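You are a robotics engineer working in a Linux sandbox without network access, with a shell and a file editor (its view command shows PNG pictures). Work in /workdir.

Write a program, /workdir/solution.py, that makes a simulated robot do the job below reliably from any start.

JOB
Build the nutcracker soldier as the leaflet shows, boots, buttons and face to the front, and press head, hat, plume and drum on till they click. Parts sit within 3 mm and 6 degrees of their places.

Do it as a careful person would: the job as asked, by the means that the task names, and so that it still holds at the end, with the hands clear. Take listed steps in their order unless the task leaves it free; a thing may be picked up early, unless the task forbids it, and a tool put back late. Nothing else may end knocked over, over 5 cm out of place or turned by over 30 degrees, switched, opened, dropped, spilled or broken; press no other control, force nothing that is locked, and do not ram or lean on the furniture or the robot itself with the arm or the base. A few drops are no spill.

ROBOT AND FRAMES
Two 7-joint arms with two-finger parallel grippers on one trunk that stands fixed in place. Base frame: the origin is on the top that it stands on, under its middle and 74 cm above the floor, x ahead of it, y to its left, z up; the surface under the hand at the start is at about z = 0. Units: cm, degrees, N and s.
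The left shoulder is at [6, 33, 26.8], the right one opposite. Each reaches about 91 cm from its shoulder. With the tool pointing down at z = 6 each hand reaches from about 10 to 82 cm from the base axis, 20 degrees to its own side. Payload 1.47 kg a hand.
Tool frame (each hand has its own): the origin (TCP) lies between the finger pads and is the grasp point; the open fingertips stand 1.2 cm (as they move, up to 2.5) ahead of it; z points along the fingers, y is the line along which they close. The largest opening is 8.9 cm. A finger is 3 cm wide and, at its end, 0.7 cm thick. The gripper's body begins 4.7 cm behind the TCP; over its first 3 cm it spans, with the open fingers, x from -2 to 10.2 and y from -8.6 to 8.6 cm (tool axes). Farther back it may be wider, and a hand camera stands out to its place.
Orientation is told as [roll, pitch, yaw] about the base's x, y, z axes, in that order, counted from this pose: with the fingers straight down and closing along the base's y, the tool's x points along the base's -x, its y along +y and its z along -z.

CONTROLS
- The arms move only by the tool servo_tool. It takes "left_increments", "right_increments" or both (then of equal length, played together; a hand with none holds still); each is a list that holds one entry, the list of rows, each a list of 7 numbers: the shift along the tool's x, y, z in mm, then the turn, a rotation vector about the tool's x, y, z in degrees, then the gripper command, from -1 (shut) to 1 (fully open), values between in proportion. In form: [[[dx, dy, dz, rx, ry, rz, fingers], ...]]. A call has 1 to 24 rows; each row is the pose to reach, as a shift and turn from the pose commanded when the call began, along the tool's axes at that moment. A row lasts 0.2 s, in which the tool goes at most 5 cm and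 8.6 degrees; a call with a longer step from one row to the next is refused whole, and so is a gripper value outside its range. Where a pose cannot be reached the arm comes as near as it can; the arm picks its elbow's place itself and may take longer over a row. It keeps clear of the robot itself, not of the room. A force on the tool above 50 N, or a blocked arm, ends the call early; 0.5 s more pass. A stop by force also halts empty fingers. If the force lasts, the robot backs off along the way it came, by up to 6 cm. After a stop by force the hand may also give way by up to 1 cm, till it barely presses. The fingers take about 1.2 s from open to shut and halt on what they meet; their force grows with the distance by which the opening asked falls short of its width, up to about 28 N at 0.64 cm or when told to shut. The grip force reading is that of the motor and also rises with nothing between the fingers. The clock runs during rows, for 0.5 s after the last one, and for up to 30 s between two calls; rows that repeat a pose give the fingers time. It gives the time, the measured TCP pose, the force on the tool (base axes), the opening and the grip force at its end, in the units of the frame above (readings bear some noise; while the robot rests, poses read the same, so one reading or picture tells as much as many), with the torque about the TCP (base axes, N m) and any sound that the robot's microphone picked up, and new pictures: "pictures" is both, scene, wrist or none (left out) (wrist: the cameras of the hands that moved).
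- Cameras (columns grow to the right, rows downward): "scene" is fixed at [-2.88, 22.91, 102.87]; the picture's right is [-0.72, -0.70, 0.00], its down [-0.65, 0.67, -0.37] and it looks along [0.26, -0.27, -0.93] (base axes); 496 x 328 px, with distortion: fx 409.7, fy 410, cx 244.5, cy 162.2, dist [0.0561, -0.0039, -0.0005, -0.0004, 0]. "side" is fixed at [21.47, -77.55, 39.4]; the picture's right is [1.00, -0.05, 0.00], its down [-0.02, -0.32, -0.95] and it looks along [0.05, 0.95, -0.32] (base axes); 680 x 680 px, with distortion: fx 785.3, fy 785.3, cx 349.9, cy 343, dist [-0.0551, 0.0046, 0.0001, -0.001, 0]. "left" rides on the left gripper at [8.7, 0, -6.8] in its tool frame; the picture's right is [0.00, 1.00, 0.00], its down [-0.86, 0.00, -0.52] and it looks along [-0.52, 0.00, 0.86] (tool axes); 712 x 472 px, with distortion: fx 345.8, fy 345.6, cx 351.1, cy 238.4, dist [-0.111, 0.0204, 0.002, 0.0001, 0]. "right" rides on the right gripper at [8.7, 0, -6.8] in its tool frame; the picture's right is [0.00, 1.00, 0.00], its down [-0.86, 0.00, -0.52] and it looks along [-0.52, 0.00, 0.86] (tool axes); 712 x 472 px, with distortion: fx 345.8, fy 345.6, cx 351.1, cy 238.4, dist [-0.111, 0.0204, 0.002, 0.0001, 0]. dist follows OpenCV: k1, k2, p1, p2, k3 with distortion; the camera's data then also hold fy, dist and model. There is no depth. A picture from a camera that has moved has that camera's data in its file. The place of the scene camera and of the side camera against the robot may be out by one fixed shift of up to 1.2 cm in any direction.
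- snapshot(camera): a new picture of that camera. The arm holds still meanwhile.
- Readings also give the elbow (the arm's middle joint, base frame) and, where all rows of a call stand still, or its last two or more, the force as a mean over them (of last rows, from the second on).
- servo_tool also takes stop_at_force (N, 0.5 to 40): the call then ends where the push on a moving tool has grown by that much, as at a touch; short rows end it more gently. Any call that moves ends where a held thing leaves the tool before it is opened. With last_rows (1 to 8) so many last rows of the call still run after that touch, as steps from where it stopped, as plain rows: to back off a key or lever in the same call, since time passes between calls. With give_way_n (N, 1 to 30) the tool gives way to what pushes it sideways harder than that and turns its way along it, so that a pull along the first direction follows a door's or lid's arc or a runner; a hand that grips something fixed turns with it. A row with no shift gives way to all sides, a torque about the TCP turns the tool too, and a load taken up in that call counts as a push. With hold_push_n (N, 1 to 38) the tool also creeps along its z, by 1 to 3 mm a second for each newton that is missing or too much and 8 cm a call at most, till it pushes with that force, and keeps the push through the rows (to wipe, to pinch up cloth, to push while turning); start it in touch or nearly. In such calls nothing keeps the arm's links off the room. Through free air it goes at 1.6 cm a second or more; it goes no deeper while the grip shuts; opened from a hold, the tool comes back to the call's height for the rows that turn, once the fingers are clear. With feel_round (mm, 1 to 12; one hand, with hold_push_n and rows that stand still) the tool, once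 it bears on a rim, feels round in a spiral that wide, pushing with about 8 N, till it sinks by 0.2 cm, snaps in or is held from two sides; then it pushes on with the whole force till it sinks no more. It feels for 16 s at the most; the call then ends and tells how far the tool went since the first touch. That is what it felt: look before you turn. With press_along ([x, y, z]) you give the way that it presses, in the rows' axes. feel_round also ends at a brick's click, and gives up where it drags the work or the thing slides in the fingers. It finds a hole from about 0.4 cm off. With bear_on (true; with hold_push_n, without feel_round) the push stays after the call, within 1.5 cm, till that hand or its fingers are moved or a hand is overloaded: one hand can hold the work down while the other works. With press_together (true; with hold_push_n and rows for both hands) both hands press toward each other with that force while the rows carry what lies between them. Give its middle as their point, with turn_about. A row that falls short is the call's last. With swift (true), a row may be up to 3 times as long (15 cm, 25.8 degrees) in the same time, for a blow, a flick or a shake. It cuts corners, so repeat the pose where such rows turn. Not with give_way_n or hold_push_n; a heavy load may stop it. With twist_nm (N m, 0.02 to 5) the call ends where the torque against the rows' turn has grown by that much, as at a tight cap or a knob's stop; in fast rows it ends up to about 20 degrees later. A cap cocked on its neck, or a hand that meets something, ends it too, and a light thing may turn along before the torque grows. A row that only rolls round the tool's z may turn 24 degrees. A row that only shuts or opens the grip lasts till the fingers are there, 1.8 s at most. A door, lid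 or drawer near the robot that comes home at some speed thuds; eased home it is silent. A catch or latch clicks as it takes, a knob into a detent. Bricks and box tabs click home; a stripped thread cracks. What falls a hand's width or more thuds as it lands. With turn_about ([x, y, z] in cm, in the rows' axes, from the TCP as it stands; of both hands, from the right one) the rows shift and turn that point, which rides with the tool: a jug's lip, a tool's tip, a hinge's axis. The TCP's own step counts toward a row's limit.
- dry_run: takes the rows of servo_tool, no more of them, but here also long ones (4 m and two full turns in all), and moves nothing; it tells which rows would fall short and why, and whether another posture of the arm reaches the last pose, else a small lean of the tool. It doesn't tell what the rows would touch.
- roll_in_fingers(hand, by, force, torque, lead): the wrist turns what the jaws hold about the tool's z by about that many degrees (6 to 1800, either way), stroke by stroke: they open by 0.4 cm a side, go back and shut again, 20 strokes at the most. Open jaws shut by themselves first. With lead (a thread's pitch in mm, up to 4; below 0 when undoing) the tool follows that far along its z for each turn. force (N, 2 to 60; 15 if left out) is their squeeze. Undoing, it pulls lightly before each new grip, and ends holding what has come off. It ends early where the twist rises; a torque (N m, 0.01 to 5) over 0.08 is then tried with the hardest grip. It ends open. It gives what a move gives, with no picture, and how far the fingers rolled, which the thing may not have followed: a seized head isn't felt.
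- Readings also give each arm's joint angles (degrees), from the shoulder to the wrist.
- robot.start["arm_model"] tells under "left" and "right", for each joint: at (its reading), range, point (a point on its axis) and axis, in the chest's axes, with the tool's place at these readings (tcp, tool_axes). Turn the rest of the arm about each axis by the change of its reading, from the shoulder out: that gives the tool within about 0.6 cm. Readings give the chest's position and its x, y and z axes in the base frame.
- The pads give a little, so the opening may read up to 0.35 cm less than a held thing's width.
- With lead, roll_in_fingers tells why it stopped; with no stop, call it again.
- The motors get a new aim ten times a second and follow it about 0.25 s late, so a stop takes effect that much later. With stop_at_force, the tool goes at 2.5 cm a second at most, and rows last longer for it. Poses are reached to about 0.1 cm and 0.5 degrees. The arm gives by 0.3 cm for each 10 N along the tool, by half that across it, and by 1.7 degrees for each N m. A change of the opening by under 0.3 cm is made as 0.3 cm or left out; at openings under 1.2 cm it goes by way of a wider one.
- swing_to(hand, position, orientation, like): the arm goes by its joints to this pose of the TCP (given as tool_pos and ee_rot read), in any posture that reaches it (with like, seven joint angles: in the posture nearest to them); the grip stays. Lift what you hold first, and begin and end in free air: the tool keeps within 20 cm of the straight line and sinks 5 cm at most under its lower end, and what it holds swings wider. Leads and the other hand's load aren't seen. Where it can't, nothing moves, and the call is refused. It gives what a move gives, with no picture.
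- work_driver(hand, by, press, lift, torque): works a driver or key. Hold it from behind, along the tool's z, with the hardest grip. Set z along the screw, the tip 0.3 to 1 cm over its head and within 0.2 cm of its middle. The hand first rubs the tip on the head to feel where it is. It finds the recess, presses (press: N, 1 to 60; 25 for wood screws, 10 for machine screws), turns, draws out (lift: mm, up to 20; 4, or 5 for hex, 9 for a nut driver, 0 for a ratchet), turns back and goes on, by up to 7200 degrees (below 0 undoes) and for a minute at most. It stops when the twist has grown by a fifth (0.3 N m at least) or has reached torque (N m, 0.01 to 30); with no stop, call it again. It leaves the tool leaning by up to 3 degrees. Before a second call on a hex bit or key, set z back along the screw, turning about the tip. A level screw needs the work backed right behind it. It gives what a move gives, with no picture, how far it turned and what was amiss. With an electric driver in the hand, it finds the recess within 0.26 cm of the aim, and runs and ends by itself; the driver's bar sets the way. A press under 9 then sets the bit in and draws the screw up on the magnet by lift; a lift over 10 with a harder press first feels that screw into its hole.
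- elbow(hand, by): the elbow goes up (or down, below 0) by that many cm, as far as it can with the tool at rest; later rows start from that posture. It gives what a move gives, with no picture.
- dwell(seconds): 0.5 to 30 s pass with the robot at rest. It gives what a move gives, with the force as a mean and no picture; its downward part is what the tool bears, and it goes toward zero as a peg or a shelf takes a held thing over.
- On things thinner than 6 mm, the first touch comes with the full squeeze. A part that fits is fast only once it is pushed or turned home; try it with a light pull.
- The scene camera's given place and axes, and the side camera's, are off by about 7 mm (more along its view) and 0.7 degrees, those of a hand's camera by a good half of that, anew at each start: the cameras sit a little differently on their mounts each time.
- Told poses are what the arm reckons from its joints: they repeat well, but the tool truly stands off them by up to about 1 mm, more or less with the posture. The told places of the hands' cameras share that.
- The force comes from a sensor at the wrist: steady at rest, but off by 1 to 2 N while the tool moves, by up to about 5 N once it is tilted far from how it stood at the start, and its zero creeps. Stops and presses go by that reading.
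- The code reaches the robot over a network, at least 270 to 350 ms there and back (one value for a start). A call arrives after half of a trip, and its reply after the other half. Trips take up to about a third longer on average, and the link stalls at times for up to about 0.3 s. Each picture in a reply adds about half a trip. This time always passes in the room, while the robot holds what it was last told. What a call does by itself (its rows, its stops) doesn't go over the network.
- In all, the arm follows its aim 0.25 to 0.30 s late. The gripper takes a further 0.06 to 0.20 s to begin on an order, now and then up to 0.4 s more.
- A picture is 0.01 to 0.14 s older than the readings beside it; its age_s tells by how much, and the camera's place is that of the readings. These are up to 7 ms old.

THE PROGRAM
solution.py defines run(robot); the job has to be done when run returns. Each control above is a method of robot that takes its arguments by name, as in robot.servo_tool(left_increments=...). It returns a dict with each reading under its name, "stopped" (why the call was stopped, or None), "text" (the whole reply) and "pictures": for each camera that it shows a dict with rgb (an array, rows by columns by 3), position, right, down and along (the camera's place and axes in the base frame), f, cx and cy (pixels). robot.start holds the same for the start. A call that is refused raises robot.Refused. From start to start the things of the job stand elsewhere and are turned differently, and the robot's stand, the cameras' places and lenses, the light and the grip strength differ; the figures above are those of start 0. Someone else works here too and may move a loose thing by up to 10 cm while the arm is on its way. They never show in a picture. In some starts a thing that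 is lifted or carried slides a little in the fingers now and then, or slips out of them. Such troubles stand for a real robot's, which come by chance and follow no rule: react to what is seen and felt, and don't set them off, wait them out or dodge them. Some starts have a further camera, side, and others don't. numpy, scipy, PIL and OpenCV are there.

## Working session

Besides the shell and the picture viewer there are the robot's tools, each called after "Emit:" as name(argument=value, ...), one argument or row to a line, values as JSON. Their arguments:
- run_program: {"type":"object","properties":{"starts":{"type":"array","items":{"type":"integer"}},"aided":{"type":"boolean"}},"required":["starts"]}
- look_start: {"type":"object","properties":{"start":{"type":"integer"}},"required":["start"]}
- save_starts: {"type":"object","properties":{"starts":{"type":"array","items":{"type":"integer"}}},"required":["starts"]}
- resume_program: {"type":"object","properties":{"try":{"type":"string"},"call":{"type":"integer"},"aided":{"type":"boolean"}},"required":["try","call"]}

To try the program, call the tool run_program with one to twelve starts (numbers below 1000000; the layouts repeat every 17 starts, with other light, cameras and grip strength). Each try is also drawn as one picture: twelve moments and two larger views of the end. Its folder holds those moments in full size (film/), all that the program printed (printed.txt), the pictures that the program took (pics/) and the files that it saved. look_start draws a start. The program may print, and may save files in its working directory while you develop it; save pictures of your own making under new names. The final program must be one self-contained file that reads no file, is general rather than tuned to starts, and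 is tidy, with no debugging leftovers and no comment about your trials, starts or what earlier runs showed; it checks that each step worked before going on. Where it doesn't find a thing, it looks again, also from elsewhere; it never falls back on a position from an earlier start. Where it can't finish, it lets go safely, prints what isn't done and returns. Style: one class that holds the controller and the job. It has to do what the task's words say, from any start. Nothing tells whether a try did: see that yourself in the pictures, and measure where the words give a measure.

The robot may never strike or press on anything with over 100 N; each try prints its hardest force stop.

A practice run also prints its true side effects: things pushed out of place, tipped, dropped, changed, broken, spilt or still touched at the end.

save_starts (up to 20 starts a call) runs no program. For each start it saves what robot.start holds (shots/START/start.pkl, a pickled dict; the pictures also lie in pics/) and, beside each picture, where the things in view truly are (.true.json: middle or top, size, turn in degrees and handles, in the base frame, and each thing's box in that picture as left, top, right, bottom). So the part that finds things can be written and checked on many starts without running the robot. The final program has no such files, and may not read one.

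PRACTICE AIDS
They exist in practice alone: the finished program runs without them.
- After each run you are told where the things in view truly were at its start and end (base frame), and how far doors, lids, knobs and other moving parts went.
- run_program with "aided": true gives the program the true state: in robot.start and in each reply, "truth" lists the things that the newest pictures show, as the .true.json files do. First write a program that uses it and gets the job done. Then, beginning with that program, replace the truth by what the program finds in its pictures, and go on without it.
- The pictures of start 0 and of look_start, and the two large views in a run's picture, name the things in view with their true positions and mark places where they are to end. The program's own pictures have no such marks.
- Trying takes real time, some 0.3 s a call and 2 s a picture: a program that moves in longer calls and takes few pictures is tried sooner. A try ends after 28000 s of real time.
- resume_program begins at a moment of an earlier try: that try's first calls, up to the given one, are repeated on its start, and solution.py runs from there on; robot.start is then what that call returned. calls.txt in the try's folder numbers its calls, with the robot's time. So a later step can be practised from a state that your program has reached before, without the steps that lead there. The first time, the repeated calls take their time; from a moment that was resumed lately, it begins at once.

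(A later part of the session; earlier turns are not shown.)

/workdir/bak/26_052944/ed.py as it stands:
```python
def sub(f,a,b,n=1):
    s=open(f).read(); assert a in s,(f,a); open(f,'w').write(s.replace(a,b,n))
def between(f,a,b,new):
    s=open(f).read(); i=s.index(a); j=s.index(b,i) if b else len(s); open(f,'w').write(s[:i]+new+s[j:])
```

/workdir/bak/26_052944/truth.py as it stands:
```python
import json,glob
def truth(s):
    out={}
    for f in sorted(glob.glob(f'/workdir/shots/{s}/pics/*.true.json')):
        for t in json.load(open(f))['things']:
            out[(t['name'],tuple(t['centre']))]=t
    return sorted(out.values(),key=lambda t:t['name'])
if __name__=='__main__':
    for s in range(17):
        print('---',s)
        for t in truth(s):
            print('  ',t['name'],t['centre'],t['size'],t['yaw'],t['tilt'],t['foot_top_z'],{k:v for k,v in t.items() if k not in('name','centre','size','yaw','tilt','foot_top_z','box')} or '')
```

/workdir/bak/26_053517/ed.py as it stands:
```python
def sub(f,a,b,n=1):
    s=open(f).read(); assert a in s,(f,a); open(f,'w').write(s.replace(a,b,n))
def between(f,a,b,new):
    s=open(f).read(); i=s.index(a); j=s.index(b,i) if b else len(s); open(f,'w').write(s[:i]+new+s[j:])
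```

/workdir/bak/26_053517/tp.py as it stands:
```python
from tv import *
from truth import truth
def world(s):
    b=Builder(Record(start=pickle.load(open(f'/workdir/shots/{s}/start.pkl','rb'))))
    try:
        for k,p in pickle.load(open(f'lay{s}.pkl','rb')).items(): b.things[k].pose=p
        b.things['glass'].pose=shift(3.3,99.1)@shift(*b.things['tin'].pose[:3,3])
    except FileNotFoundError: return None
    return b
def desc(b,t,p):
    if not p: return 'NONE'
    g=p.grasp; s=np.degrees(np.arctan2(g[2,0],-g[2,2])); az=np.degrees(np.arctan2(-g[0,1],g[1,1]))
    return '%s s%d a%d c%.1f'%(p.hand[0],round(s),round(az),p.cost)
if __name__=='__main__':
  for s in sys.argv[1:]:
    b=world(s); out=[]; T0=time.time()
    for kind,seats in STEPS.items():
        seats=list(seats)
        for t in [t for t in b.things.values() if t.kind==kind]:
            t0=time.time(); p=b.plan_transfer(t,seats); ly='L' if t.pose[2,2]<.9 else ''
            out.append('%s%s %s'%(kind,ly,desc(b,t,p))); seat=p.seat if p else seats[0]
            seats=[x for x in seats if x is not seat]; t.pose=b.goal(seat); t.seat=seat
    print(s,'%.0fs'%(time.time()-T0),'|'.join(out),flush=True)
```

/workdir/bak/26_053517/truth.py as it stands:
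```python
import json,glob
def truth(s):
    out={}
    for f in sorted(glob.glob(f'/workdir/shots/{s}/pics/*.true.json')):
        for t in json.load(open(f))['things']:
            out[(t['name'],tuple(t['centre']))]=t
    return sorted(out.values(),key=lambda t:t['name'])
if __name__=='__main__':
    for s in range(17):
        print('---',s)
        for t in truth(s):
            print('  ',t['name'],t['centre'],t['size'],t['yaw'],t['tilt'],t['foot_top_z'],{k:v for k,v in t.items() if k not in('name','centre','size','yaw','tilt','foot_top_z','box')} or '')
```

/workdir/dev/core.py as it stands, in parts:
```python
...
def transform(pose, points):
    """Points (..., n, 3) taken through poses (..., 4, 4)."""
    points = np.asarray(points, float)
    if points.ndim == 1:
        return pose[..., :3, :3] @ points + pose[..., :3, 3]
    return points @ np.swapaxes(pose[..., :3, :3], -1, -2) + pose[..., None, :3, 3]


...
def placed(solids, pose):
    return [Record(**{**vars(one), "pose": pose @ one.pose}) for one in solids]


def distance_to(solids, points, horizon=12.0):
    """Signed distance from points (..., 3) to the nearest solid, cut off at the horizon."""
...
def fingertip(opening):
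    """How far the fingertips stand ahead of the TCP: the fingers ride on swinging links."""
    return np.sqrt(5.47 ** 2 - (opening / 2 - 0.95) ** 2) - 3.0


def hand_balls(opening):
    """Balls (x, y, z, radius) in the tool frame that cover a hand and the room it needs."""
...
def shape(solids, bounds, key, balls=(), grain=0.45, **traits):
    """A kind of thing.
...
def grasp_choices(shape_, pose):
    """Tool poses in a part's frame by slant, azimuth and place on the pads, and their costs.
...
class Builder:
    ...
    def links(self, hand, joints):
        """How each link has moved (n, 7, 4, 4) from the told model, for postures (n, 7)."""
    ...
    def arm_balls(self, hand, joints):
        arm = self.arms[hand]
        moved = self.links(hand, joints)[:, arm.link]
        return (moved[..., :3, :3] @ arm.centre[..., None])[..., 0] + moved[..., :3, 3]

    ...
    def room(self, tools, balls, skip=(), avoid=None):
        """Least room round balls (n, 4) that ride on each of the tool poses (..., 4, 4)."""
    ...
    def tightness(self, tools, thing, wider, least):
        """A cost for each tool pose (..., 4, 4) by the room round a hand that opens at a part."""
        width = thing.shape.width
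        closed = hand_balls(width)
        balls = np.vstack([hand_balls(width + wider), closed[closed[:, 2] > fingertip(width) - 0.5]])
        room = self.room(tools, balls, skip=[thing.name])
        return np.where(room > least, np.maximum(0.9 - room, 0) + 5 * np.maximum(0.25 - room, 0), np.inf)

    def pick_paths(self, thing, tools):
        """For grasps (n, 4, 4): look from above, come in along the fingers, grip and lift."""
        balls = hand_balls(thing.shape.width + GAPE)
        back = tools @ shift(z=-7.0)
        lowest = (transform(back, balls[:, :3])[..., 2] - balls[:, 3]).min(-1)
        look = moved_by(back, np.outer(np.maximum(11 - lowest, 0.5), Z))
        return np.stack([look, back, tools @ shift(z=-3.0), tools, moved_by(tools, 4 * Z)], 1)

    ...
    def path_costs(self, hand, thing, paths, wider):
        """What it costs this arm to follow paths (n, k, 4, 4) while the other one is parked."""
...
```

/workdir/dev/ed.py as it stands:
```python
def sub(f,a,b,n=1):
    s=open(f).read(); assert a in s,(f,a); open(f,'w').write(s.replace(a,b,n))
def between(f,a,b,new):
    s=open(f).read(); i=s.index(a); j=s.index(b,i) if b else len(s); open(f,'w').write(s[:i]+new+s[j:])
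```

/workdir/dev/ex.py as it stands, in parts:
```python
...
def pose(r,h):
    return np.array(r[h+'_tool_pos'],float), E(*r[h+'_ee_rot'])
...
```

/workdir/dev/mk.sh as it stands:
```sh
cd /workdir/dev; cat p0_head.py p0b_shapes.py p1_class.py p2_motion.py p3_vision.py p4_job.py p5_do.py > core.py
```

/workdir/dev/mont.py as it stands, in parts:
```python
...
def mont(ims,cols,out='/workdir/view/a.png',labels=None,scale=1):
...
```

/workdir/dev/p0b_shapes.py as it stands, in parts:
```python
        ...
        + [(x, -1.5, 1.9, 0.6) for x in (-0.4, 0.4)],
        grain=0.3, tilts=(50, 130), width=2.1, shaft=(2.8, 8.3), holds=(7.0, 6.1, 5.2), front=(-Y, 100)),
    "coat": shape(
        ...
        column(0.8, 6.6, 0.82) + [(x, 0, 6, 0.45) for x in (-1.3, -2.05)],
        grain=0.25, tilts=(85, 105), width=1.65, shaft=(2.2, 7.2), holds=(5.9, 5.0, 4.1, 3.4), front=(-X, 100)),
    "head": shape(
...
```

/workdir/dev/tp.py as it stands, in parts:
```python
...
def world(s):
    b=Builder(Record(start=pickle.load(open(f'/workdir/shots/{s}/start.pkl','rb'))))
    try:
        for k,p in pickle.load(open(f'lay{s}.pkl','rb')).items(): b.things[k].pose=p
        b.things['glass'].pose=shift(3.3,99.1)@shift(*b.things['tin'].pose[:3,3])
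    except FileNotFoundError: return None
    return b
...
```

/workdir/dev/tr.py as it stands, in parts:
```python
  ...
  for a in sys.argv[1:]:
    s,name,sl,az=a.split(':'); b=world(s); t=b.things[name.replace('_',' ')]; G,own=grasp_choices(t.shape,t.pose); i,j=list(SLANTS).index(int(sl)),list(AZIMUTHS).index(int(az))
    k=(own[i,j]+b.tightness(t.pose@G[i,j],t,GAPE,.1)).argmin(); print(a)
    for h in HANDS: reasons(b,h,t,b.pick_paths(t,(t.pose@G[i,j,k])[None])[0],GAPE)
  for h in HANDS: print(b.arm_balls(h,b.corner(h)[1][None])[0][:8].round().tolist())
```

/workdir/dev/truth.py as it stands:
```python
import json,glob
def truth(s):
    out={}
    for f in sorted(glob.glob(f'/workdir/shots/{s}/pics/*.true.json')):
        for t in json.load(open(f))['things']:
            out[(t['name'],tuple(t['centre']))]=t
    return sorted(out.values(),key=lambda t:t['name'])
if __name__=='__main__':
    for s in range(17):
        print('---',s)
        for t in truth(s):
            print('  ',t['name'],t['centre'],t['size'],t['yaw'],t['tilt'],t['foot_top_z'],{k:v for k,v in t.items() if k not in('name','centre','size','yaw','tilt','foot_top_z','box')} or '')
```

```bash
cd /workdir/dev; export OMP_NUM_THREADS=1 OPENBLAS_NUM_THREADS=1; cat > tq2.py <<'EOF'
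from tp import *
np.set_printoptions(precision=2,suppress=True,linewidth=200)
for s in sys.argv[1:]:
    b=world(s)
    for t in b.things.values():
        if t.pose[2,2]<.9:
            G,own=grasp_choices(t.shape,t.pose); u=np.isfinite(own); pk=np.full(own.shape,np.inf); pk[u]=own[u]+b.tightness(t.pose@G[u],t,GAPE,.12); u=np.isfinite(pk)
            print(s,t.name,np.round(t.pose[:3,3],1),'axis',np.round(t.pose[:3,2],2),'front',np.round(-t.pose[:3,1],2)); o=''
            for si,sl in enumerate(SLANTS):
                if not u[si].any(): continue
                a,k=np.unravel_index(pk[si].argmin(),pk[si].shape)
                o+=' [s%d %.1f/%.1f k%s]'%(sl,own[si,a,k],pk[si,a,k],np.array([b.path_costs(h,t,b.pick_paths(t,(t.pose@G[si,a,k])[None]),GAPE)[0] for h in HANDS]).round(1))
            print(o)
EOF
python tq2.py 0 1 3 6 9 11
```

```text
0 one leg [27.8 33.8  2.5] axis [-0.    0.98 -0.18] front [ 0.02 -0.18 -0.98]
 [s-120 1.8/2.4 k[2.6 inf]] [s-105 2.4/3.3 k[inf inf]] [s120 5.1/6.0 k[inf inf]]
0 one arm [16.9 33.8  0.9] axis [0.99 0.15 0.  ] front [-0.04  0.2   0.98]
 [s-60 2.0/3.0 k[inf inf]] [s-45 2.4/3.1 k[inf inf]] [s60 2.6/3.6 k[inf inf]] [s75 1.7/2.4 k[inf inf]] [s90 1.5/2.0 k[inf inf]]
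1 head [ 26.9 -13.    2.1] axis [-0.55  0.84 -0.02] front [-0.68 -0.46 -0.57]
 [s-120 2.7/3.2 k[1.9 0.1]] [s-105 2.5/2.5 k[0.  0.5]] [s-90 2.7/2.7 k[0.  0.3]] [s-75 2.8/2.8 k[0.  0.1]] [s-60 2.9/2.9 k[inf 0.1]] [s-45 2.9/3.0 k[inf 0.2]] [s-30 2.7/3.1 k[inf inf]] [s60 2.9/2.9 k[inf 0.1]] [s75 2.7/2.7 k[1.3 0.1]] [s90 2.7/2.7 k[1.5 0.3]] [s105 3.0/3.0 k[1.  0.5]] [s120 3.6/3.6 k[2.7 0.4]]
1 other leg [45.4 16.5  2.5] axis [ 0.18  0.97 -0.18] front [-0.02 -0.18 -0.98]

3 head [22.8 -5.1  2.1] axis [ 0.94 -0.34  0.  ] front [ 0.28  0.77 -0.57]
 [s-120 2.6/2.6 k[inf inf]] [s-105 2.6/2.6 k[0.1 0.1]] [s-90 2.7/2.7 k[0. 0.]] [s-75 2.8/2.8 k[0.  0.1]] [s-60 2.8/2.8 k[0.2 0.1]] [s-45 2.8/2.9 k[0.2 0.2]] [s-30 2.7/2.7 k[0.2 0.2]] [s60 2.9/2.9 k[0.  0.1]] [s75 2.7/2.7 k[0.  0.1]] [s90 2.7/2.7 k[0. 0.]] [s105 3.0/3.0 k[0.1 0.1]] [s120 3.4/3.4 k[0.5 0.3]]
3 other leg [49.7 26.2  2.5] axis [-0.82  0.55 -0.17] front [ 0.14 -0.08 -0.99]
 [s-120 1.9/2.5 k[0.1 1.7]] [s-105 1.8/2.0 k[ 0. inf]] [s-90 2.2/2.8 k[0.3 0.8]] [s-75 2.7/3.6 k[inf inf]] [s90 2.6/3.2 k[2.1 0.8]] [s105 3.3/3.6 k[0.1 inf]] [s120 4.0/4.6 k[inf 1.7]]
6 head [ 19.4 -27.5   2.1] axis [-0.97  0.23  0.02] front [-0.2  -0.8  -0.57]
 [s-120 2.6/2.6 k[inf 1.2]] [s-105 2.6/2.6 k[inf inf]] [s-90 2.7/2.8 k[inf inf]] [s-75 3.2/3.5 k[inf inf]] [s-60 3.3/3.9 k[inf inf]] [s60 3.0/3.6 k[inf inf]] [s75 2.8/3.2 k[inf inf]] [s90 3.0/3.1 k[inf inf]] [s105 3.0/3.5 k[inf inf]] [s120 3.4/3.4 k[inf 1.3]]
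6 other leg [ 6.9 12.5  2.5] axis [-0.84 -0.52 -0.17] front [ 0.15  0.08 -0.98]
 [s-120 1.7/2.1 k[inf inf]] [s-105 1.9/2.4 k[inf inf]] [s105 3.2/3.8 k[inf inf]] [s120 4.0/4.5 k[inf inf]]
9 head [ 19.4 -17.9   2.1] axis [-0.09  1.   -0.01] front [-0.8  -0.08 -0.59]
 [s-120 2.5/2.6 k[inf inf]] [s-105 2.6/2.6 k[inf inf]] [s-90 2.8/2.8 k[inf 1.8]] [s-75 2.8/2.8 k[0.  0.7]] [s-60 2.8/2.9 k[inf  1.]] [s-45 3.0/3.7 k[0.8 1.2]] [s75 2.8/3.1 k[1.2 0.8]] [s90 2.7/2.7 k[1.5 1.8]] [s105 3.1/3.1 k[inf inf]] [s120 3.4/3.5 k[inf inf]]
9 other leg [43.9 41.9  2.5] axis [ 0.44 -0.88 -0.18] front [-0.07  0.17 -0.98]

11 head [ 21.8 -19.2   2.2] axis [ 0.91  0.41 -0.01] front [-0.34  0.75 -0.56]
 [s-120 2.8/2.8 k[inf inf]] [s-105 2.5/2.5 k[inf inf]] [s-90 2.7/2.7 k[inf 1.4]] [s-75 2.8/2.8 k[0.  0.9]] [s-60 2.9/2.9 k[0.1 inf]] [s-45 2.9/2.9 k[0.2 1.8]] [s60 3.0/3.1 k[0.1 0. ]] [s75 2.7/2.7 k[0.  0.2]] [s90 2.7/2.7 k[0.  1.4]] [s105 3.0/3.0 k[inf inf]] [s120 3.6/3.6 k[inf inf]]
11 one leg [20.1 16.8  2.5] axis [-0.21  0.96 -0.18] front [ 0.04 -0.17 -0.98]
 [s-120 1.7/2.0 k[1.2 0.1]] [s-105 1.9/2.1 k[inf inf]] [s-90 2.2/2.8 k[inf inf]] [s90 2.6/3.2 k[inf inf]] [s105 3.2/3.7 k[1.5 inf]] [s120 4.1/4.4 k[1.2 inf]]
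11 other leg [21.5 39.4  1. ] axis [-0.07  1.   -0.01] front [-0.98 -0.07 -0.2 ]
 [s-120 3.3/4.4 k[inf inf]] [s-105 1.6/2.3 k[inf inf]] [s-90 1.4/1.7 k[inf inf]] [s90 1.3/1.8 k[inf inf]] [s105 1.7/2.4 k[inf inf]] [s120 2.6/3.2 k[inf inf]]
```

```bash
cd /workdir/dev; export OMP_NUM_THREADS=1 OPENBLAS_NUM_THREADS=1; cat > tq3.py <<'EOF'
from tp import *
np.set_printoptions(precision=2,suppress=True,linewidth=200)
for a in sys.argv[1:]:
    s,name=a.split(':'); b=world(s); t=b.things[name.replace('_',' ')]
    G,own=grasp_choices(t.shape,t.pose); w=t.shape.width; c=hand_balls(w); balls=np.vstack([hand_balls(w+GAPE),c[c[:,2]>fingertip(w)-.5]]); o=''
    for si,sl in enumerate(SLANTS):
        u=np.isfinite(own[si])
        if abs(sl)<30 or not u.any(): continue
        T=t.pose@G[si][u]; r=b.room(T,balls,skip=[t.name]); P=transform(T[r.argmax()],balls[:,:3])
        d={k:distance_to(placed(x.shape.bounds,x.pose),P)-balls[:,3] for k,x in b.things.items() if x is not t}; d['table']=P[:,2]-balls[:,3]; d['stand']=distance_to(STAND,P)-.6-balls[:,3]
        k=min(d,key=lambda k:d[k].min()); o+=' [s%d %.2f %s %s]'%(sl,r.max(),k,balls[d[k].argmin(),:3].round(0).astype(int))
    print(a,o,'\n',{k:x.pose[:2,3].round() for k,x in b.things.items() if k in('plinth','rack','leaflet','glass','staff')})
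EOF
python tq3.py 1:other_leg 3:other_leg 9:other_leg 6:other_leg
```

```text
1:other_leg  [s-120 -0.72 leaflet [ 0 -6 -5]] [s-105 -0.89 rack [0 2 2]] [s-90 -1.89 staff [  0   2 -11]] [s-75 -1.61 staff [ 2  4 -6]] [s-60 -1.34 staff [10  0 -8]] [s-45 -2.12 staff [10  0 -8]] [s-30 -1.83 leaflet [ 0 -5 -4]] [s30 -4.85 table [10  0 -8]] [s45 -2.82 table [10  0 -8]] [s60 -1.14 rack [ 0 -2  1]] [s75 -1.67 leaflet [ 0  6 -5]] [s90 -1.78 leaflet [ 0  6 -5]] [s105 -0.89 rack [ 0 -2  2]] [s120 -0.72 leaflet [ 0  6 -5]] 
 {'plinth': array([39., -2.]), 'rack': array([35., 28.]), 'leaflet': array([58.,  7.]), 'staff': array([42., 25.]), 'glass': array([40., 56.])}
3:other_leg  [s-120 0.54 rack [-1 -2  2]] [s-105 0.73 rack [-1 -2  2]] [s-90 0.44 table [-1  2  2]] [s-75 0.31 staff [  0  -2 -11]] [s-60 -0.48 one leg [  0   1 -17]] [s-45 -0.82 staff [ 0 -5 -4]] [s-30 -2.43 rack [-4 -1 -9]] [s30 -4.62 table [10  0 -8]] [s45 -3.01 rack [10  0 -8]] [s60 -1.66 rack [10  0 -8]] [s75 0.12 staff [ 2  4 -6]] [s90 0.44 table [ 1 -2  2]] [s105 0.64 rack [1 2 2]] [s120 0.54 rack [1 2 2]] 
 {'plinth': array([34., 12.]), 'rack': array([35., 39.]), 'leaflet': array([64., 16.]), 'staff': array([42., 35.]), 'glass': array([45., 66.])}
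9:other_leg  [s-120 -0.32 table [1 2 2]] [s-105 -0.30 one leg [ 0 -2  2]] [s-90 -0.62 table [-1  2  2]] [s-75 -0.58 table [-1  2  2]] [s-60 -0.61 rack [ 0 -2 -8]] [s-45 -0.76 one leg [ 1 -2  1]] [s-30 -1.77 table [ 0 -6 -5]] [s30 -4.94 table [10  0 -8]] [s45 -3.33 leaflet [10  0 -8]] [s60 -1.08 leaflet [10  0 -8]] [s75 -0.76 one leg [0 3 0]] [s90 -1.09 one leg [-1  2  1]] [s105 -0.30 one leg [0 2 2]] [s120 -0.32 table [-1 -2  2]] 
 {'plinth': array([37.,  7.]), 'rack': array([29., 31.]), 'leaflet': array([60.,  9.]), 'staff': array([36., 29.]), 'glass': array([40., 60.])}
6:other_leg  [s-120 1.00 stand [-1  2  2]] [s-105 0.81 table [ 1 -2  2]] [s-90 -0.10 table [-1 -2  2]] [s-75 -0.05 table [-1 -2  2]] [s-60 -0.48 table [-1 -2  2]] [s-45 -0.73 table [ 0 -6 -5]] [s-30 -1.64 table [ 0 -6 -5]] [s30 -4.73 table [10  0 -8]] [s45 -2.83 table [10  0 -8]] [s60 -0.52 table [10  0 -8]] [s75 -0.05 table [1 2 2]] [s90 -0.10 table [1 2 2]] [s105 0.75 stand [ 2 -4 -6]] [s120 0.69 table [-1  2  2]] 
 {'plinth': array([22.,  7.]), 'rack': array([24., 26.]), 'leaflet': array([50., -1.]), 'staff': array([31., 23.]), 'glass': array([30., 50.])}
```

```bash
cd /workdir/dev; python -c "
from mont import *
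import cv2
ims=[cv2.imread(f'/workdir/shots/{s}/pics/000_scene.png')[...,::-1] for s in (1,3,6,9,11,0)]
mont(ims,3,labels=[1,3,6,9,11,0],scale=1.25)"
```

```text
(no output)
```

View /workdir/view/a.png

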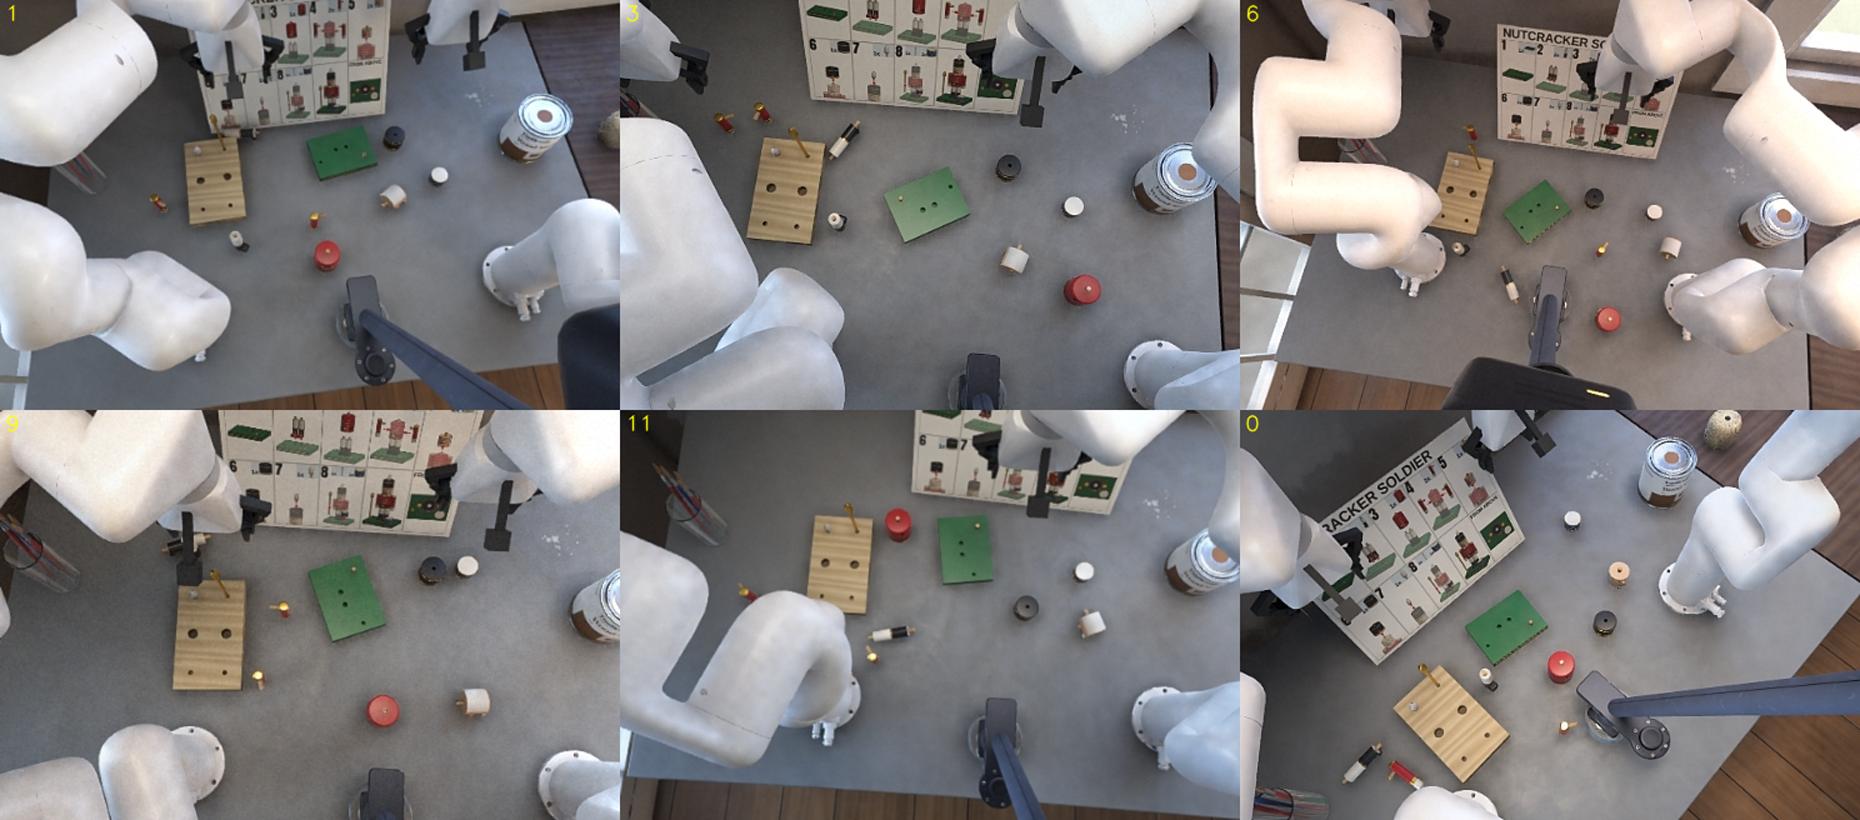

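```bash
cd /workdir/dev; export OMP_NUM_THREADS=1 OPENBLAS_NUM_THREADS=1; cat > e1.py <<'EOF'
from ed import *
f='p0b_shapes.py'
sub(f,'shaft=(2.8, 8.3), holds=(7.0, 6.1, 5.2)','shaft=(1.4, 8.3), holds=(7.0, 6.1, 5.2, 4.0, 2.8)')
sub(f,'shaft=(2.2, 7.2), holds=(5.9, 5.0, 4.1, 3.4)','shaft=(0.5, 7.2), holds=(5.9, 5.0, 4.1, 3.4, 2.2)')
EOF
python e1.py; sh mk.sh; python tq3.py 1:other_leg 6:other_leg; python tq2.py 6 | grep -A1 leg;  python tr.py 11:other_leg:-90:75 11:other_leg:90:255 6:other_leg:-105:90 6:other_leg:105:270 2>&1 | cut -c1-220
```

```text
1:other_leg  [s-120 0.54 rack [-1  2  2]] [s-105 -0.26 leaflet [ 0 -6 -5]] [s-90 -0.87 staff [  0   2 -11]] [s-75 -1.61 staff [ 2  4 -6]] [s-60 -1.34 staff [10  0 -8]] [s-45 -1.50 leaflet [ 0 -6 -5]] [s-30 -1.83 leaflet [ 0 -5 -4]] [s30 -4.63 table [10  0 -8]] [s45 -2.38 table [10  0 -8]] [s60 -1.14 rack [ 0 -2  1]] [s75 -1.67 leaflet [ 0  6 -5]] [s90 -1.05 staff [  0  -2 -11]] [s105 -0.26 leaflet [ 0  6 -5]] [s120 -0.10 leaflet [ 0  6 -5]] 
 {'plinth': array([39., -2.]), 'rack': array([35., 28.]), 'leaflet': array([58.,  7.]), 'staff': array([42., 25.]), 'glass': array([40., 56.])}
6:other_leg  [s-120 1.00 table [1 2 2]] [s-105 1.00 stand [ 0  6 -5]] [s-90 0.83 table [-1 -2  2]] [s-75 0.37 table [-1 -2  2]] [s-60 0.29 stand [-1  4 -6]] [s-45 -0.52 table [ 0 -6 -5]] [s-30 -1.43 table [ 0 -6 -5]] [s30 -4.52 table [10  0 -8]] [s45 -2.41 table [10  0 -8]] [s60 -0.11 stand [ 2 -4 -6]] [s75 0.37 table [1 2 2]] [s90 0.77 stand [ 2 -4 -6]] [s105 1.00 table [-1  2  2]] [s120 1.00 table [-1  1  2]] 
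 {'plinth': array([22.,  7.]), 'rack': array([24., 26.]), 'leaflet': array([50., -1.]), 'staff': array([31., 23.]), 'glass': array([30., 50.])}
6 other leg [ 6.9 12.5  2.5] axis [-0.84 -0.52 -0.17] front [ 0.15  0.08 -0.98]
 [s-120 1.5/1.6 k[inf inf]] [s-105 1.7/1.7 k[inf 0.5]] [s-90 2.1/2.2 k[inf inf]] [s-75 2.6/3.3 k[inf inf]] [s-60 3.3/4.0 k[inf inf]] [s75 2.7/3.4 k[1.3 inf]] [s90 3.1/3.2 k[2.5 inf]] [s105 3.4/3.7 k[inf inf]] [s120 4.1/4.2 k[inf inf]]
11:other_leg:-90:75
  left room [ -5.8 -18.2 -16.2 -14.7 -10.7] w/arm [ -5.8 -18.2 -16.2 -14.7 -10.7]
   climb -5.8   climb -5.8
     [12.6 45.7 -3.9] miss [0. 0. 0. 0. 0.] slack [33. 13. 30. -2. 12.] obs [-20.9 -20.9 -20.9 -20.9 -20.9] oth [4.6 4.6 4.6 4.6 4.6] fold [22.3 22.2 22.1 22.7 24.9]
     [12.6 45.7 25.3] miss [0. 0. 0. 0. 0.] slack [19. 18. 15.  3. 13.] obs [6.2 6.2 6.2 6.2 0.5] oth [4.6 4.6 4.6 4.6 4.6] fold [-3.4 -3.6 -3.4 -5.3 -3.4]
     [16.6 35.1 44.3] miss [0. 0. 0. 0. 0.] slack [  -2.   -0.   -2.    1. -176.] obs [ 5.1  5.1  5.1  5.1 -0.2] oth [4.6 4.6 4.6 4.6 4.6] fold [-3.5 -3.6 -2.7 -3.2 -1.1]
  right room [ -5.8 -18.2 -16.2 -14.7 -10.7] w/arm [ -5.8 -18.2 -16.2 -14.7 -10.7]
   climb -6.6   climb -7.9
     [12.6 45.7 -3.9] miss [16.1 15.6 16.4 12.7 16.8] slack [-6.  0. -4. -7. -2.] obs [-14.1 -12.2 -13.8 -10.6 -12.8] oth [25.1 22.8 22.9 19.4 22.5] fold [44.  44.  43.6 43.7 43.9]
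     [12.6 45.7 25.3] miss [8.1 7.3 8.6 7.6 8.1] slack [13. 16.  6. -0.  7.] obs [-2.6 -2.3 -3.8 -2.8 -3.4] oth [6.3 5.6 6.6 4.1 5.6] fold [37.2 36.9 38.1 36.  39.2]
     [16.6 35.1 44.3] miss [0. 0. 0. 0. 0.] slack [16. 13. 16. 10. 12.] obs [ 0.8  3.5 -4.   5.1 -4.3] oth [-1.5 -1.5 -1.5 -1.5 -1.5] fold [32.  30.4 34.  29.5 36.2]
11:other_leg:90:255
  left room [ -0.4 -16.7 -14.7 -13.2  -9.2] w/arm [ -0.4 -16.7 -14.7 -13.2  -9.2]
   climb -0.4   climb -3.3
     [15.2 45.9 -2.4] miss [0. 0. 0. 0. 0.] slack [35. 22. 31. -1. 12.] obs [-19.4 -19.4 -19.4 -19.4 -19.4] oth [4.6 4.6 4.6 4.6 4.6] fold [21.2 21.  21.  21.6 23.9]
     [15.2 45.9 25.3] miss [0. 0. 0. 0. 0.] slack [16. 14. 11.  0.  9.] obs [ 4.9  4.9  4.6  4.9 -0.3] oth [4.6 4.6 4.6 4.6 4.6] fold [ 1.8 -2.6  1.8 -5.2  1.8]
     [18.7 35.1 44.3] miss [0. 0. 0. 0. 0.] slack [ -82.  -82.  -84.  -83. -168.] obs [ 4.2  4.2  3.7  4.2 -4.3] oth [4.6 4.6 4.6 4.6 4.6] fold [-3.5 -3.6 -3.  -3.4 -1.7]
  right room [ -0.4 -16.7 -14.7 -13.2  -9.2] w/arm [ -0.4 -16.7 -14.7 -13.2  -9.2]
   climb -1.0   climb -5.8
     [15.2 45.9 -2.4] miss [15.2 14.7 15.4 17.8 15.8] slack [-5.  1. -3.  8. -1.] obs [-13.  -11.4 -13.1 -12.4 -12.2] oth [23.7 20.9 22.4 17.6 21.2] fold [49.8 49.6 49.4 48.4 49.6]
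     [15.2 45.9 25.3] miss [7.8 6.9 8.5 7.3 7.7] slack [30. 39. 22.  3. 18.] obs [-2.5 -1.6 -4.7 -2.9 -3.1] oth [4.8 4.1 5.  2.9 4.3] fold [44.  43.9 44.7 42.8 45.2]
     [18.7 35.1 44.3] miss [0. 0. 0. 0. 0.] slack [66. 57. 53. 46. 44.] obs [ 1.8  4.2 -3.   4.2 -4.9] oth [-2.3 -2.3 -2.3 -2.3 -2.3] fold [38.4 37.3 38.4 36.6 38.3]
6:other_leg:-105:90
  left room [  1.  -28.1 -24.5 -21.8 -17.8] w/arm [  1.  -28.1 -24.5 -21.8 -17.8]
   climb 1.0   climb 1.0
     [ 4.2 10.9 -7.7] miss [0. 0. 0. 0. 0.] slack [-14.  -2. -15.  -6. -16.] obs [-34.8 -34.8 -34.8 -34.8 -34.8] oth [4.6 4.6 4.6 4.6 4.6] fold [22.1 17.7 22.3 20.2 22.6]
     [ 4.2 10.9 31.4] miss [0. 0. 0. 0. 0.] slack [13. -1. 14. 25. 13.] obs [-9.3  0.5 -6.2  1.9 -5.5] oth [4.6 4.6 4.6 4.6 4.6] fold [8.5 8.5 8.5 4.  8.5]
     [14.7  6.5 50.4] miss [0. 0. 0. 0. 0.] slack [18. 17. 20. 15. 20.] obs [ 6.6  6.6  6.6  6.6 -8.7] oth [4.6 4.6 4.6 4.6 4.6] fold [16.5 16.5 16.5 12.3 16.5]
  right room [  1.  -28.1 -24.5 -21.8 -17.8] w/arm [  0.6 -28.1 -24.5 -21.8 -17.8]
   climb -1.0   climb 0.6
     [ 4.2 10.9 -7.7] miss [12.4 12.8 10.1 12.5 12.1] slack [-10. -16. -35. -14. -21.] obs [-31.9 -32.9 -35.5 -30.5 -32.4] oth [4.6 4.6 4.6 4.6 4.6] fold [31.7 31.4 27.6 33.1 26.6]
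     [ 4.2 10.9 31.4] miss [0. 0. 0. 0. 0.] slack [19. 35. 11. 46.  8.] obs [1.8 1.8 1.6 1.5 1.4] oth [9.3 9.3 9.3 9.3 9.3] fold [19.4 23.5 17.4 23.5 16.7]
     [14.7  6.5 50.4] miss [0. 0. 0. 0. 0.] slack [ 20. -74.  16.  28.  16.] obs [6.6 2.  6.6 6.6 6.6] oth [8.  6.3 8.  8.  8. ] fold [22.5 23.3 21.7 23.1 21.6]
6:other_leg:105:270
  left room [  1.  -25.1 -21.5 -18.8 -14.8] w/arm [  1.  -25.1 -21.5 -18.8 -14.8]
   climb 1.0   climb 1.0
     [ 3.8 10.6 -4.7] miss [0. 0. 0. 0. 0.] slack [-10.   5. -10.   0. -12.] obs [-31.9 -31.9 -31.9 -31.9 -31.9] oth [4.6 4.6 4.6 4.6 4.6] fold [28.1 20.9 28.2 22.8 28.4]
     [ 3.8 10.6 31.4] miss [0. 0. 0. 0. 0.] slack [16. 18. 14. 24. 12.] obs [-9.1 -1.  -6.   1.9 -5.5] oth [4.6 4.6 4.6 4.6 4.6] fold [8.7 8.7 8.7 4.5 8.7]
     [14.3  6.3 50.4] miss [0. 0. 0. 0. 0.] slack [18. 16. 20. 15. 20.] obs [ 6.6  6.6  6.6  6.6 -9.2] oth [4.6 4.6 4.6 4.6 4.6] fold [16.3 16.3 16.3 12.3 16.3]
  right room [  1.  -25.1 -21.5 -18.8 -14.8] w/arm [  1.  -25.1 -21.5 -18.8 -14.8]
   climb -0.7   climb 1.0
     [ 3.8 10.6 -4.7] miss [8.3 8.9 7.2 8.4 9.2] slack [-11. -19. -31. -18. -14.] obs [-31.2 -32.1 -33.6 -31.  -29.7] oth [4.6 4.6 4.6 4.6 4.6] fold [30.  28.7 25.3 30.9 22.7]
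     [ 3.8 10.6 31.4] miss [0. 0. 0. 0. 0.] slack [19. 35. 11. 47.  7.] obs [1.9 1.8 1.6 1.5 1.4] oth [9.5 9.5 9.5 9.5 9.5] fold [19.3 23.1 17.2 22.5 16.5]
     [14.3  6.3 50.4] miss [0. 0. 0. 0. 0.] slack [ 19. -74.  16.  23.  15.] obs [6.6 2.2 6.6 6.6 6.6] oth [7.9 6.4 7.9 7.9 7.9] fold [20.1 16.5 20.1 19.4 19.9]
[[6.0, 33.0, 27.0], [10.0, 31.0, 27.0], [14.0, 28.0, 27.0], [13.0, 26.0, 32.0], [9.0, 26.0, 37.0], [3.0, 28.0, 39.0], [2.0, 26.0, 44.0], [1.0, 24.0, 49.0]]
[[6.0, -33.0, 27.0], [10.0, -31.0, 27.0], [14.0, -28.0, 27.0], [13.0, -26.0, 32.0], [9.0, -26.0, 37.0], [3.0, -28.0, 39.0], [2.0, -26.0, 44.0], [1.0, -24.0, 49.0]]
```

```bash
cd /workdir/dev; export OMP_NUM_THREADS=1 OPENBLAS_NUM_THREADS=1; cat > e1.py <<'EOF'
from ed import *
f='tr.py'
between(f,"    s,name,sl,az=","    for h in HANDS: reasons","""    s,name,sl=a.split(':'); b=world(s); t=b.things[name.replace('_',' ')]; G,own=grasp_choices(t.shape,t.pose); i=list(SLANTS).index(int(sl))
    c=own[i]+b.tightness(t.pose@G[i],t,GAPE,.1); j,k=np.unravel_index(c.argmin(),c.shape); print(a,c.min())
""")
between(f,"  for h in HANDS: print(b.arm_balls",None,"")
EOF
python e1.py; python tr.py 11:other_leg:-90 11:other_leg:90 11:other_leg:-120 0:one_arm:90 2>&1 | cut -c1-220
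```

```text
11:other_leg:-90 1.745092204348247
  left room [1.  1.  1.  0.6 1. ] w/arm [1.  1.  1.  0.6 1. ]
   climb 1.0   climb 1.0
     [21.1 44.6  3. ] miss [0. 0. 0. 0. 0.] slack [-172. -173. -173. -175. -175.] obs [2.  1.7 1.8 0.9 1.9] oth [4.6 4.6 4.6 4.6 4.6] fold [8.2 7.9 8.2 6.7 8.2]
     [21.1 44.7 13.4] miss [0. 0. 0. 0. 0.] slack [6. 6. 6. 7. 7.] obs [6.6 6.  6.6 3.9 6.6] oth [4.6 4.6 4.6 4.6 4.6] fold [5.4 3.  6.9 1.  7.3]
     [23.4 33.5 32.4] miss [0. 0. 0. 0. 0.] slack [36. 37. 37. 38. 38.] obs [6.6 6.6 6.6 4.4 6.6] oth [4.6 4.6 4.6 4.6 4.6] fold [9.3 7.8 9.3 4.4 9.3]
  right room [1.  1.  1.  0.6 1. ] w/arm [1.  1.  1.  0.6 1. ]
   climb 1.0   climb -0.1
     [21.1 44.6  3. ] miss [6.6 6.6 6.6 5.8 5.8] slack [10.  6. 15. -2. -2.] obs [1.2 1.9 0.5 0.5 2.4] oth [-7.  -6.7 -7.7 -8.6 -6.5] fold [43.4 43.8 44.  37.8 37.7]
     [21.1 44.7 13.4] miss [8.  8.  8.  7.9 7.9] slack [10.  6. 14.  1. 20.] obs [6.6 6.6 6.6 6.6 6.6] oth [-3.  -3.2 -2.9 -3.6 -3.8] fold [40.7 40.6 40.8 41.7 42.1]
     [23.4 33.5 32.4] miss [4.2 4.5 4.5 4.8 4.8] slack [14. 11. 16.  8. 20.] obs [6.6 6.6 6.6 6.6 6.6] oth [6.7 6.9 6.5 6.2 7.3] fold [30.1 29.9 30.  30.7 31. ]
11:other_leg:90 1.8479132576593285
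  left room [1.  1.  1.  0.4 1. ] w/arm [1.  1.  1.  0.4 1. ]
   climb 1.0   climb 1.0
     [21.1 44.6  2.9] miss [0. 0. 0. 0. 0.] slack [-172. -173. -173. -175. -175.] obs [2.  1.6 1.8 0.8 1.8] oth [4.6 4.6 4.6 4.6 4.6] fold [8.2 7.9 8.2 6.7 8.2]
     [21.1 44.7 13.4] miss [0. 0. 0. 0. 0.] slack [6. 6. 6. 7. 7.] obs [6.6 6.  6.6 3.9 6.6] oth [4.6 4.6 4.6 4.6 4.6] fold [7.6 6.9 7.6 4.9 7.6]
     [23.4 33.5 32.4] miss [0. 0. 0. 0. 0.] slack [36. 37. 37. 38. 38.] obs [6.6 6.6 6.6 4.4 6.6] oth [4.6 4.6 4.6 4.6 4.6] fold [9.3 7.8 9.3 4.4 9.3]
  right room [1.  1.  1.  0.4 1. ] w/arm [1.  1.  1.  0.4 1. ]
   climb 1.0   climb 1.0
     [21.1 44.6  2.9] miss [6.6 6.6 6.6 5.9 5.9] slack [45. 49. 49. -2. -2.] obs [1.  1.9 0.4 0.5 2.3] oth [-7.1 -6.7 -7.8 -8.6 -6.5] fold [45.6 45.9 45.9 43.5 43.5]
     [21.1 44.7 13.4] miss [8.  8.  8.  7.9 7.9] slack [37. 38. 38. 46. 46.] obs [6.6 6.6 6.6 6.6 6.6] oth [-3.  -3.2 -2.9 -3.6 -3.8] fold [45.8 45.8 45.8 46.7 46.7]
     [23.4 33.5 32.4] miss [4.2 4.5 4.5 4.8 4.8] slack [24. 23. 23. 29. 29.] obs [6.6 6.6 6.6 6.6 6.6] oth [6.7 6.9 6.5 6.1 7.3] fold [36.5 36.3 36.4 37.2 37.2]
11:other_leg:-120 4.346771213996683
  left room [1.  1.  1.  0.2 1. ] w/arm [1.  1.  1.  0.2 1. ]
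   climb 1.0   climb 1.0
     [21.3 42.8  3.3] miss [0. 0. 0. 0. 0.] slack [-168. -167. -170. -167. -172.] obs [-1.  -0.9 -0.4 -0.9  0.2] oth [4.6 4.6 4.6 4.6 4.6] fold [3.9 3.  5.2 2.5 5.5]
     [21.5 39.3 13.8] miss [0. 0. 0. 0. 0.] slack [   1. -177.    3. -177.    5.] obs [6.6 6.6 6.6 6.6 6.6] oth [4.6 4.6 4.6 4.6 4.6] fold [4.8 4.8 4.8 4.3 4.8]
     [23.9 28.2 32.8] miss [0. 0. 0. 0. 0.] slack [43. 42. 44. 42. 46.] obs [6.6 6.6 6.6 6.6 6.6] oth [4.6 4.6 4.6 4.6 4.6] fold [10.5 10.5 10.5  8.6 10.5]
  right room [1.  1.  1.  0.2 1. ] w/arm [-3.5 -3.3 -1.   0.2 -1.1]
   climb -3.5   climb -3.6
     [21.3 42.8  3.3] miss [0. 0. 0. 0. 0.] slack [23.  8. 36. -3. 43.] obs [4.1 6.  2.4 6.3 1.6] oth [-3.4 -1.6 -4.9 -1.2 -5.7] fold [35.5 35.5 35.7 35.6 35.9]
     [21.5 39.3 13.8] miss [0. 0. 0. 0. 0.] slack [24.  9. 37. -2. 43.] obs [6.6 6.6 6.6 6.6 6.6] oth [-3.6 -1.7 -5.1 -0.3 -5.8] fold [35.9 35.9 36.  35.9 36.2]
     [23.9 28.2 32.8] miss [0. 0. 0. 0. 0.] slack [27. 22. 32. 16. 38.] obs [6.6 6.6 6.6 6.6 6.6] oth [12.1 12.1 12.1 12.1 11.6] fold [36.7 36.7 36.7 36.  36.8]
0:one_arm:90 1.943442533437168
  left room [1.  1.  1.  0.4 1. ] w/arm [1.  1.  1.  0.4 1. ]
   climb 1.0   climb 1.0
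     [20.2 34.4  2.9] miss [0. 0. 0. 0. 0.] slack [-161. -162. -162. -163. -163.] obs [-0.6 -0.8 -0.8 -0.8 -0.8] oth [4.6 4.6 4.6 4.6 4.6] fold [3.2 3.2 3.2 3.2 3.2]
     [20.2 34.4 13.5] miss [0. 0. 0. 0. 0.] slack [-175. -176. -176.    1.    1.] obs [6.6 6.6 6.6 6.6 6.6] oth [4.6 4.6 4.6 4.6 4.6] fold [2.9 2.5 2.9 1.5 2.9]
     [23.3 23.4 32.5] miss [0. 0. 0. 0. 0.] slack [38. 38. 38. 39. 39.] obs [6.6 6.6 6.6 6.6 6.6] oth [4.6 4.6 4.6 4.6 4.6] fold [11.6  9.8 11.6  6.5 11.6]
  right room [1.  1.  1.  0.4 1. ] w/arm [-3.3 -3.3 -2.4 -0.7 -2.8]
   climb -4.0   climb -5.6
     [20.2 34.4  2.9] miss [0. 0. 0. 0. 0.] slack [60. 58. 58. 54. 54.] obs [2.4 3.7 1.3 4.5 0.8] oth [-7.  -5.8 -8.2 -5.  -8.8] fold [38.2 38.2 38.2 38.3 38.3]
     [20.2 34.4 13.5] miss [0. 0. 0. 0. 0.] slack [59. 58. 58. 57. 57.] obs [6.6 6.6 6.6 6.6 6.6] oth [-2.8 -2.2 -3.2 -1.7 -3.6] fold [38.5 38.5 38.5 38.4 38.4]
     [23.3 23.4 32.5] miss [0. 0. 0. 0. 0.] slack [72. 72. 72. 71. 67.] obs [6.6 6.6 6.6 6.6 6.6] oth [ 9.6 10.5  8.6 11.4  7.6] fold [37.5 37.4 37.4 36.8 36.8]
```

```bash
cd /workdir/dev; export OMP_NUM_THREADS=1 OPENBLAS_NUM_THREADS=1; cat > t16.py <<'EOF'
from tp import *
np.set_printoptions(precision=1,suppress=True,linewidth=200)
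b=world(0)
for J in ([-60,-25,0,85,0,110,0],[80,-10,-140,60,0,110,0],[80,-10,-140,55,0,110,0],[90,-5,-150,60,0,115,0]):
  J=np.array(J,float)
  for h in HANDS[:1]:
    T=b.links(h,J[None])[0,6]@b.arms[h].tool; print(J,T[:3,3],T[:3,2]); print(b.arm_balls(h,J[None])[0].round().astype(int).tolist())
EOF
python t16.py
```

```text
[-60. -25.   0.  85.   0. 110.   0.] [21.  58.9 56.4] [ 0.1  0.2 -1. ]
[[6, 33, 27], [10, 31, 27], [14, 28, 27], [13, 26, 32], [9, 26, 37], [3, 28, 39], [2, 26, 44], [1, 24, 49], [2, 26, 56], [-2, 29, 56], [-5, 31, 56], [-5, 30, 64], [1, 31, 66], [6, 33, 69], [8, 37, 71], [8, 42, 74], [6, 47, 76], [9, 52, 79], [13, 50, 79], [17, 48, 79], [19, 56, 77], [19, 55, 81]]
[  80.  -10. -140.   60.    0.  110.    0.] [26.6 74.7 50.8] [ 0.1 -0.  -1. ]
[[6, 33, 27], [2, 32, 27], [-3, 31, 27], [-3, 32, 33], [-1, 34, 38], [6, 35, 40], [5, 36, 46], [5, 37, 51], [8, 42, 55], [4, 45, 54], [0, 47, 54], [0, 48, 63], [6, 49, 65], [11, 51, 67], [13, 55, 69], [13, 61, 71], [11, 66, 72], [14, 72, 74], [18, 70, 75], [22, 68, 75], [24, 75, 71], [24, 75, 76]]
[  80.  -10. -140.   55.    0.  110.    0.] [26.4 75.1 54.1] [ 0.2  0.1 -1. ]
[[6, 33, 27], [2, 32, 27], [-3, 31, 27], [-3, 32, 33], [-1, 34, 38], [6, 35, 40], [5, 36, 46], [5, 37, 51], [8, 42, 55], [4, 45, 54], [0, 47, 54], [0, 47, 63], [6, 48, 65], [11, 50, 68], [13, 54, 70], [12, 60, 72], [10, 65, 74], [13, 70, 77], [17, 68, 77], [21, 66, 78], [23, 74, 74], [22, 74, 79]]
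[  90.   -5. -150.   60.    0.  115.    0.] [26.4 70.7 52.8] [ 0. -0. -1.]
[[6, 33, 27], [1, 33, 27], [-3, 33, 27], [-3, 33, 33], [-1, 34, 38], [6, 34, 40], [6, 35, 46], [6, 35, 52], [9, 40, 56], [5, 42, 55], [1, 44, 55], [2, 45, 64], [8, 45, 66], [12, 48, 68], [15, 52, 70], [15, 57, 73], [13, 62, 74], [16, 68, 77], [20, 65, 77], [23, 63, 77], [25, 71, 73], [25, 71, 78]]
```

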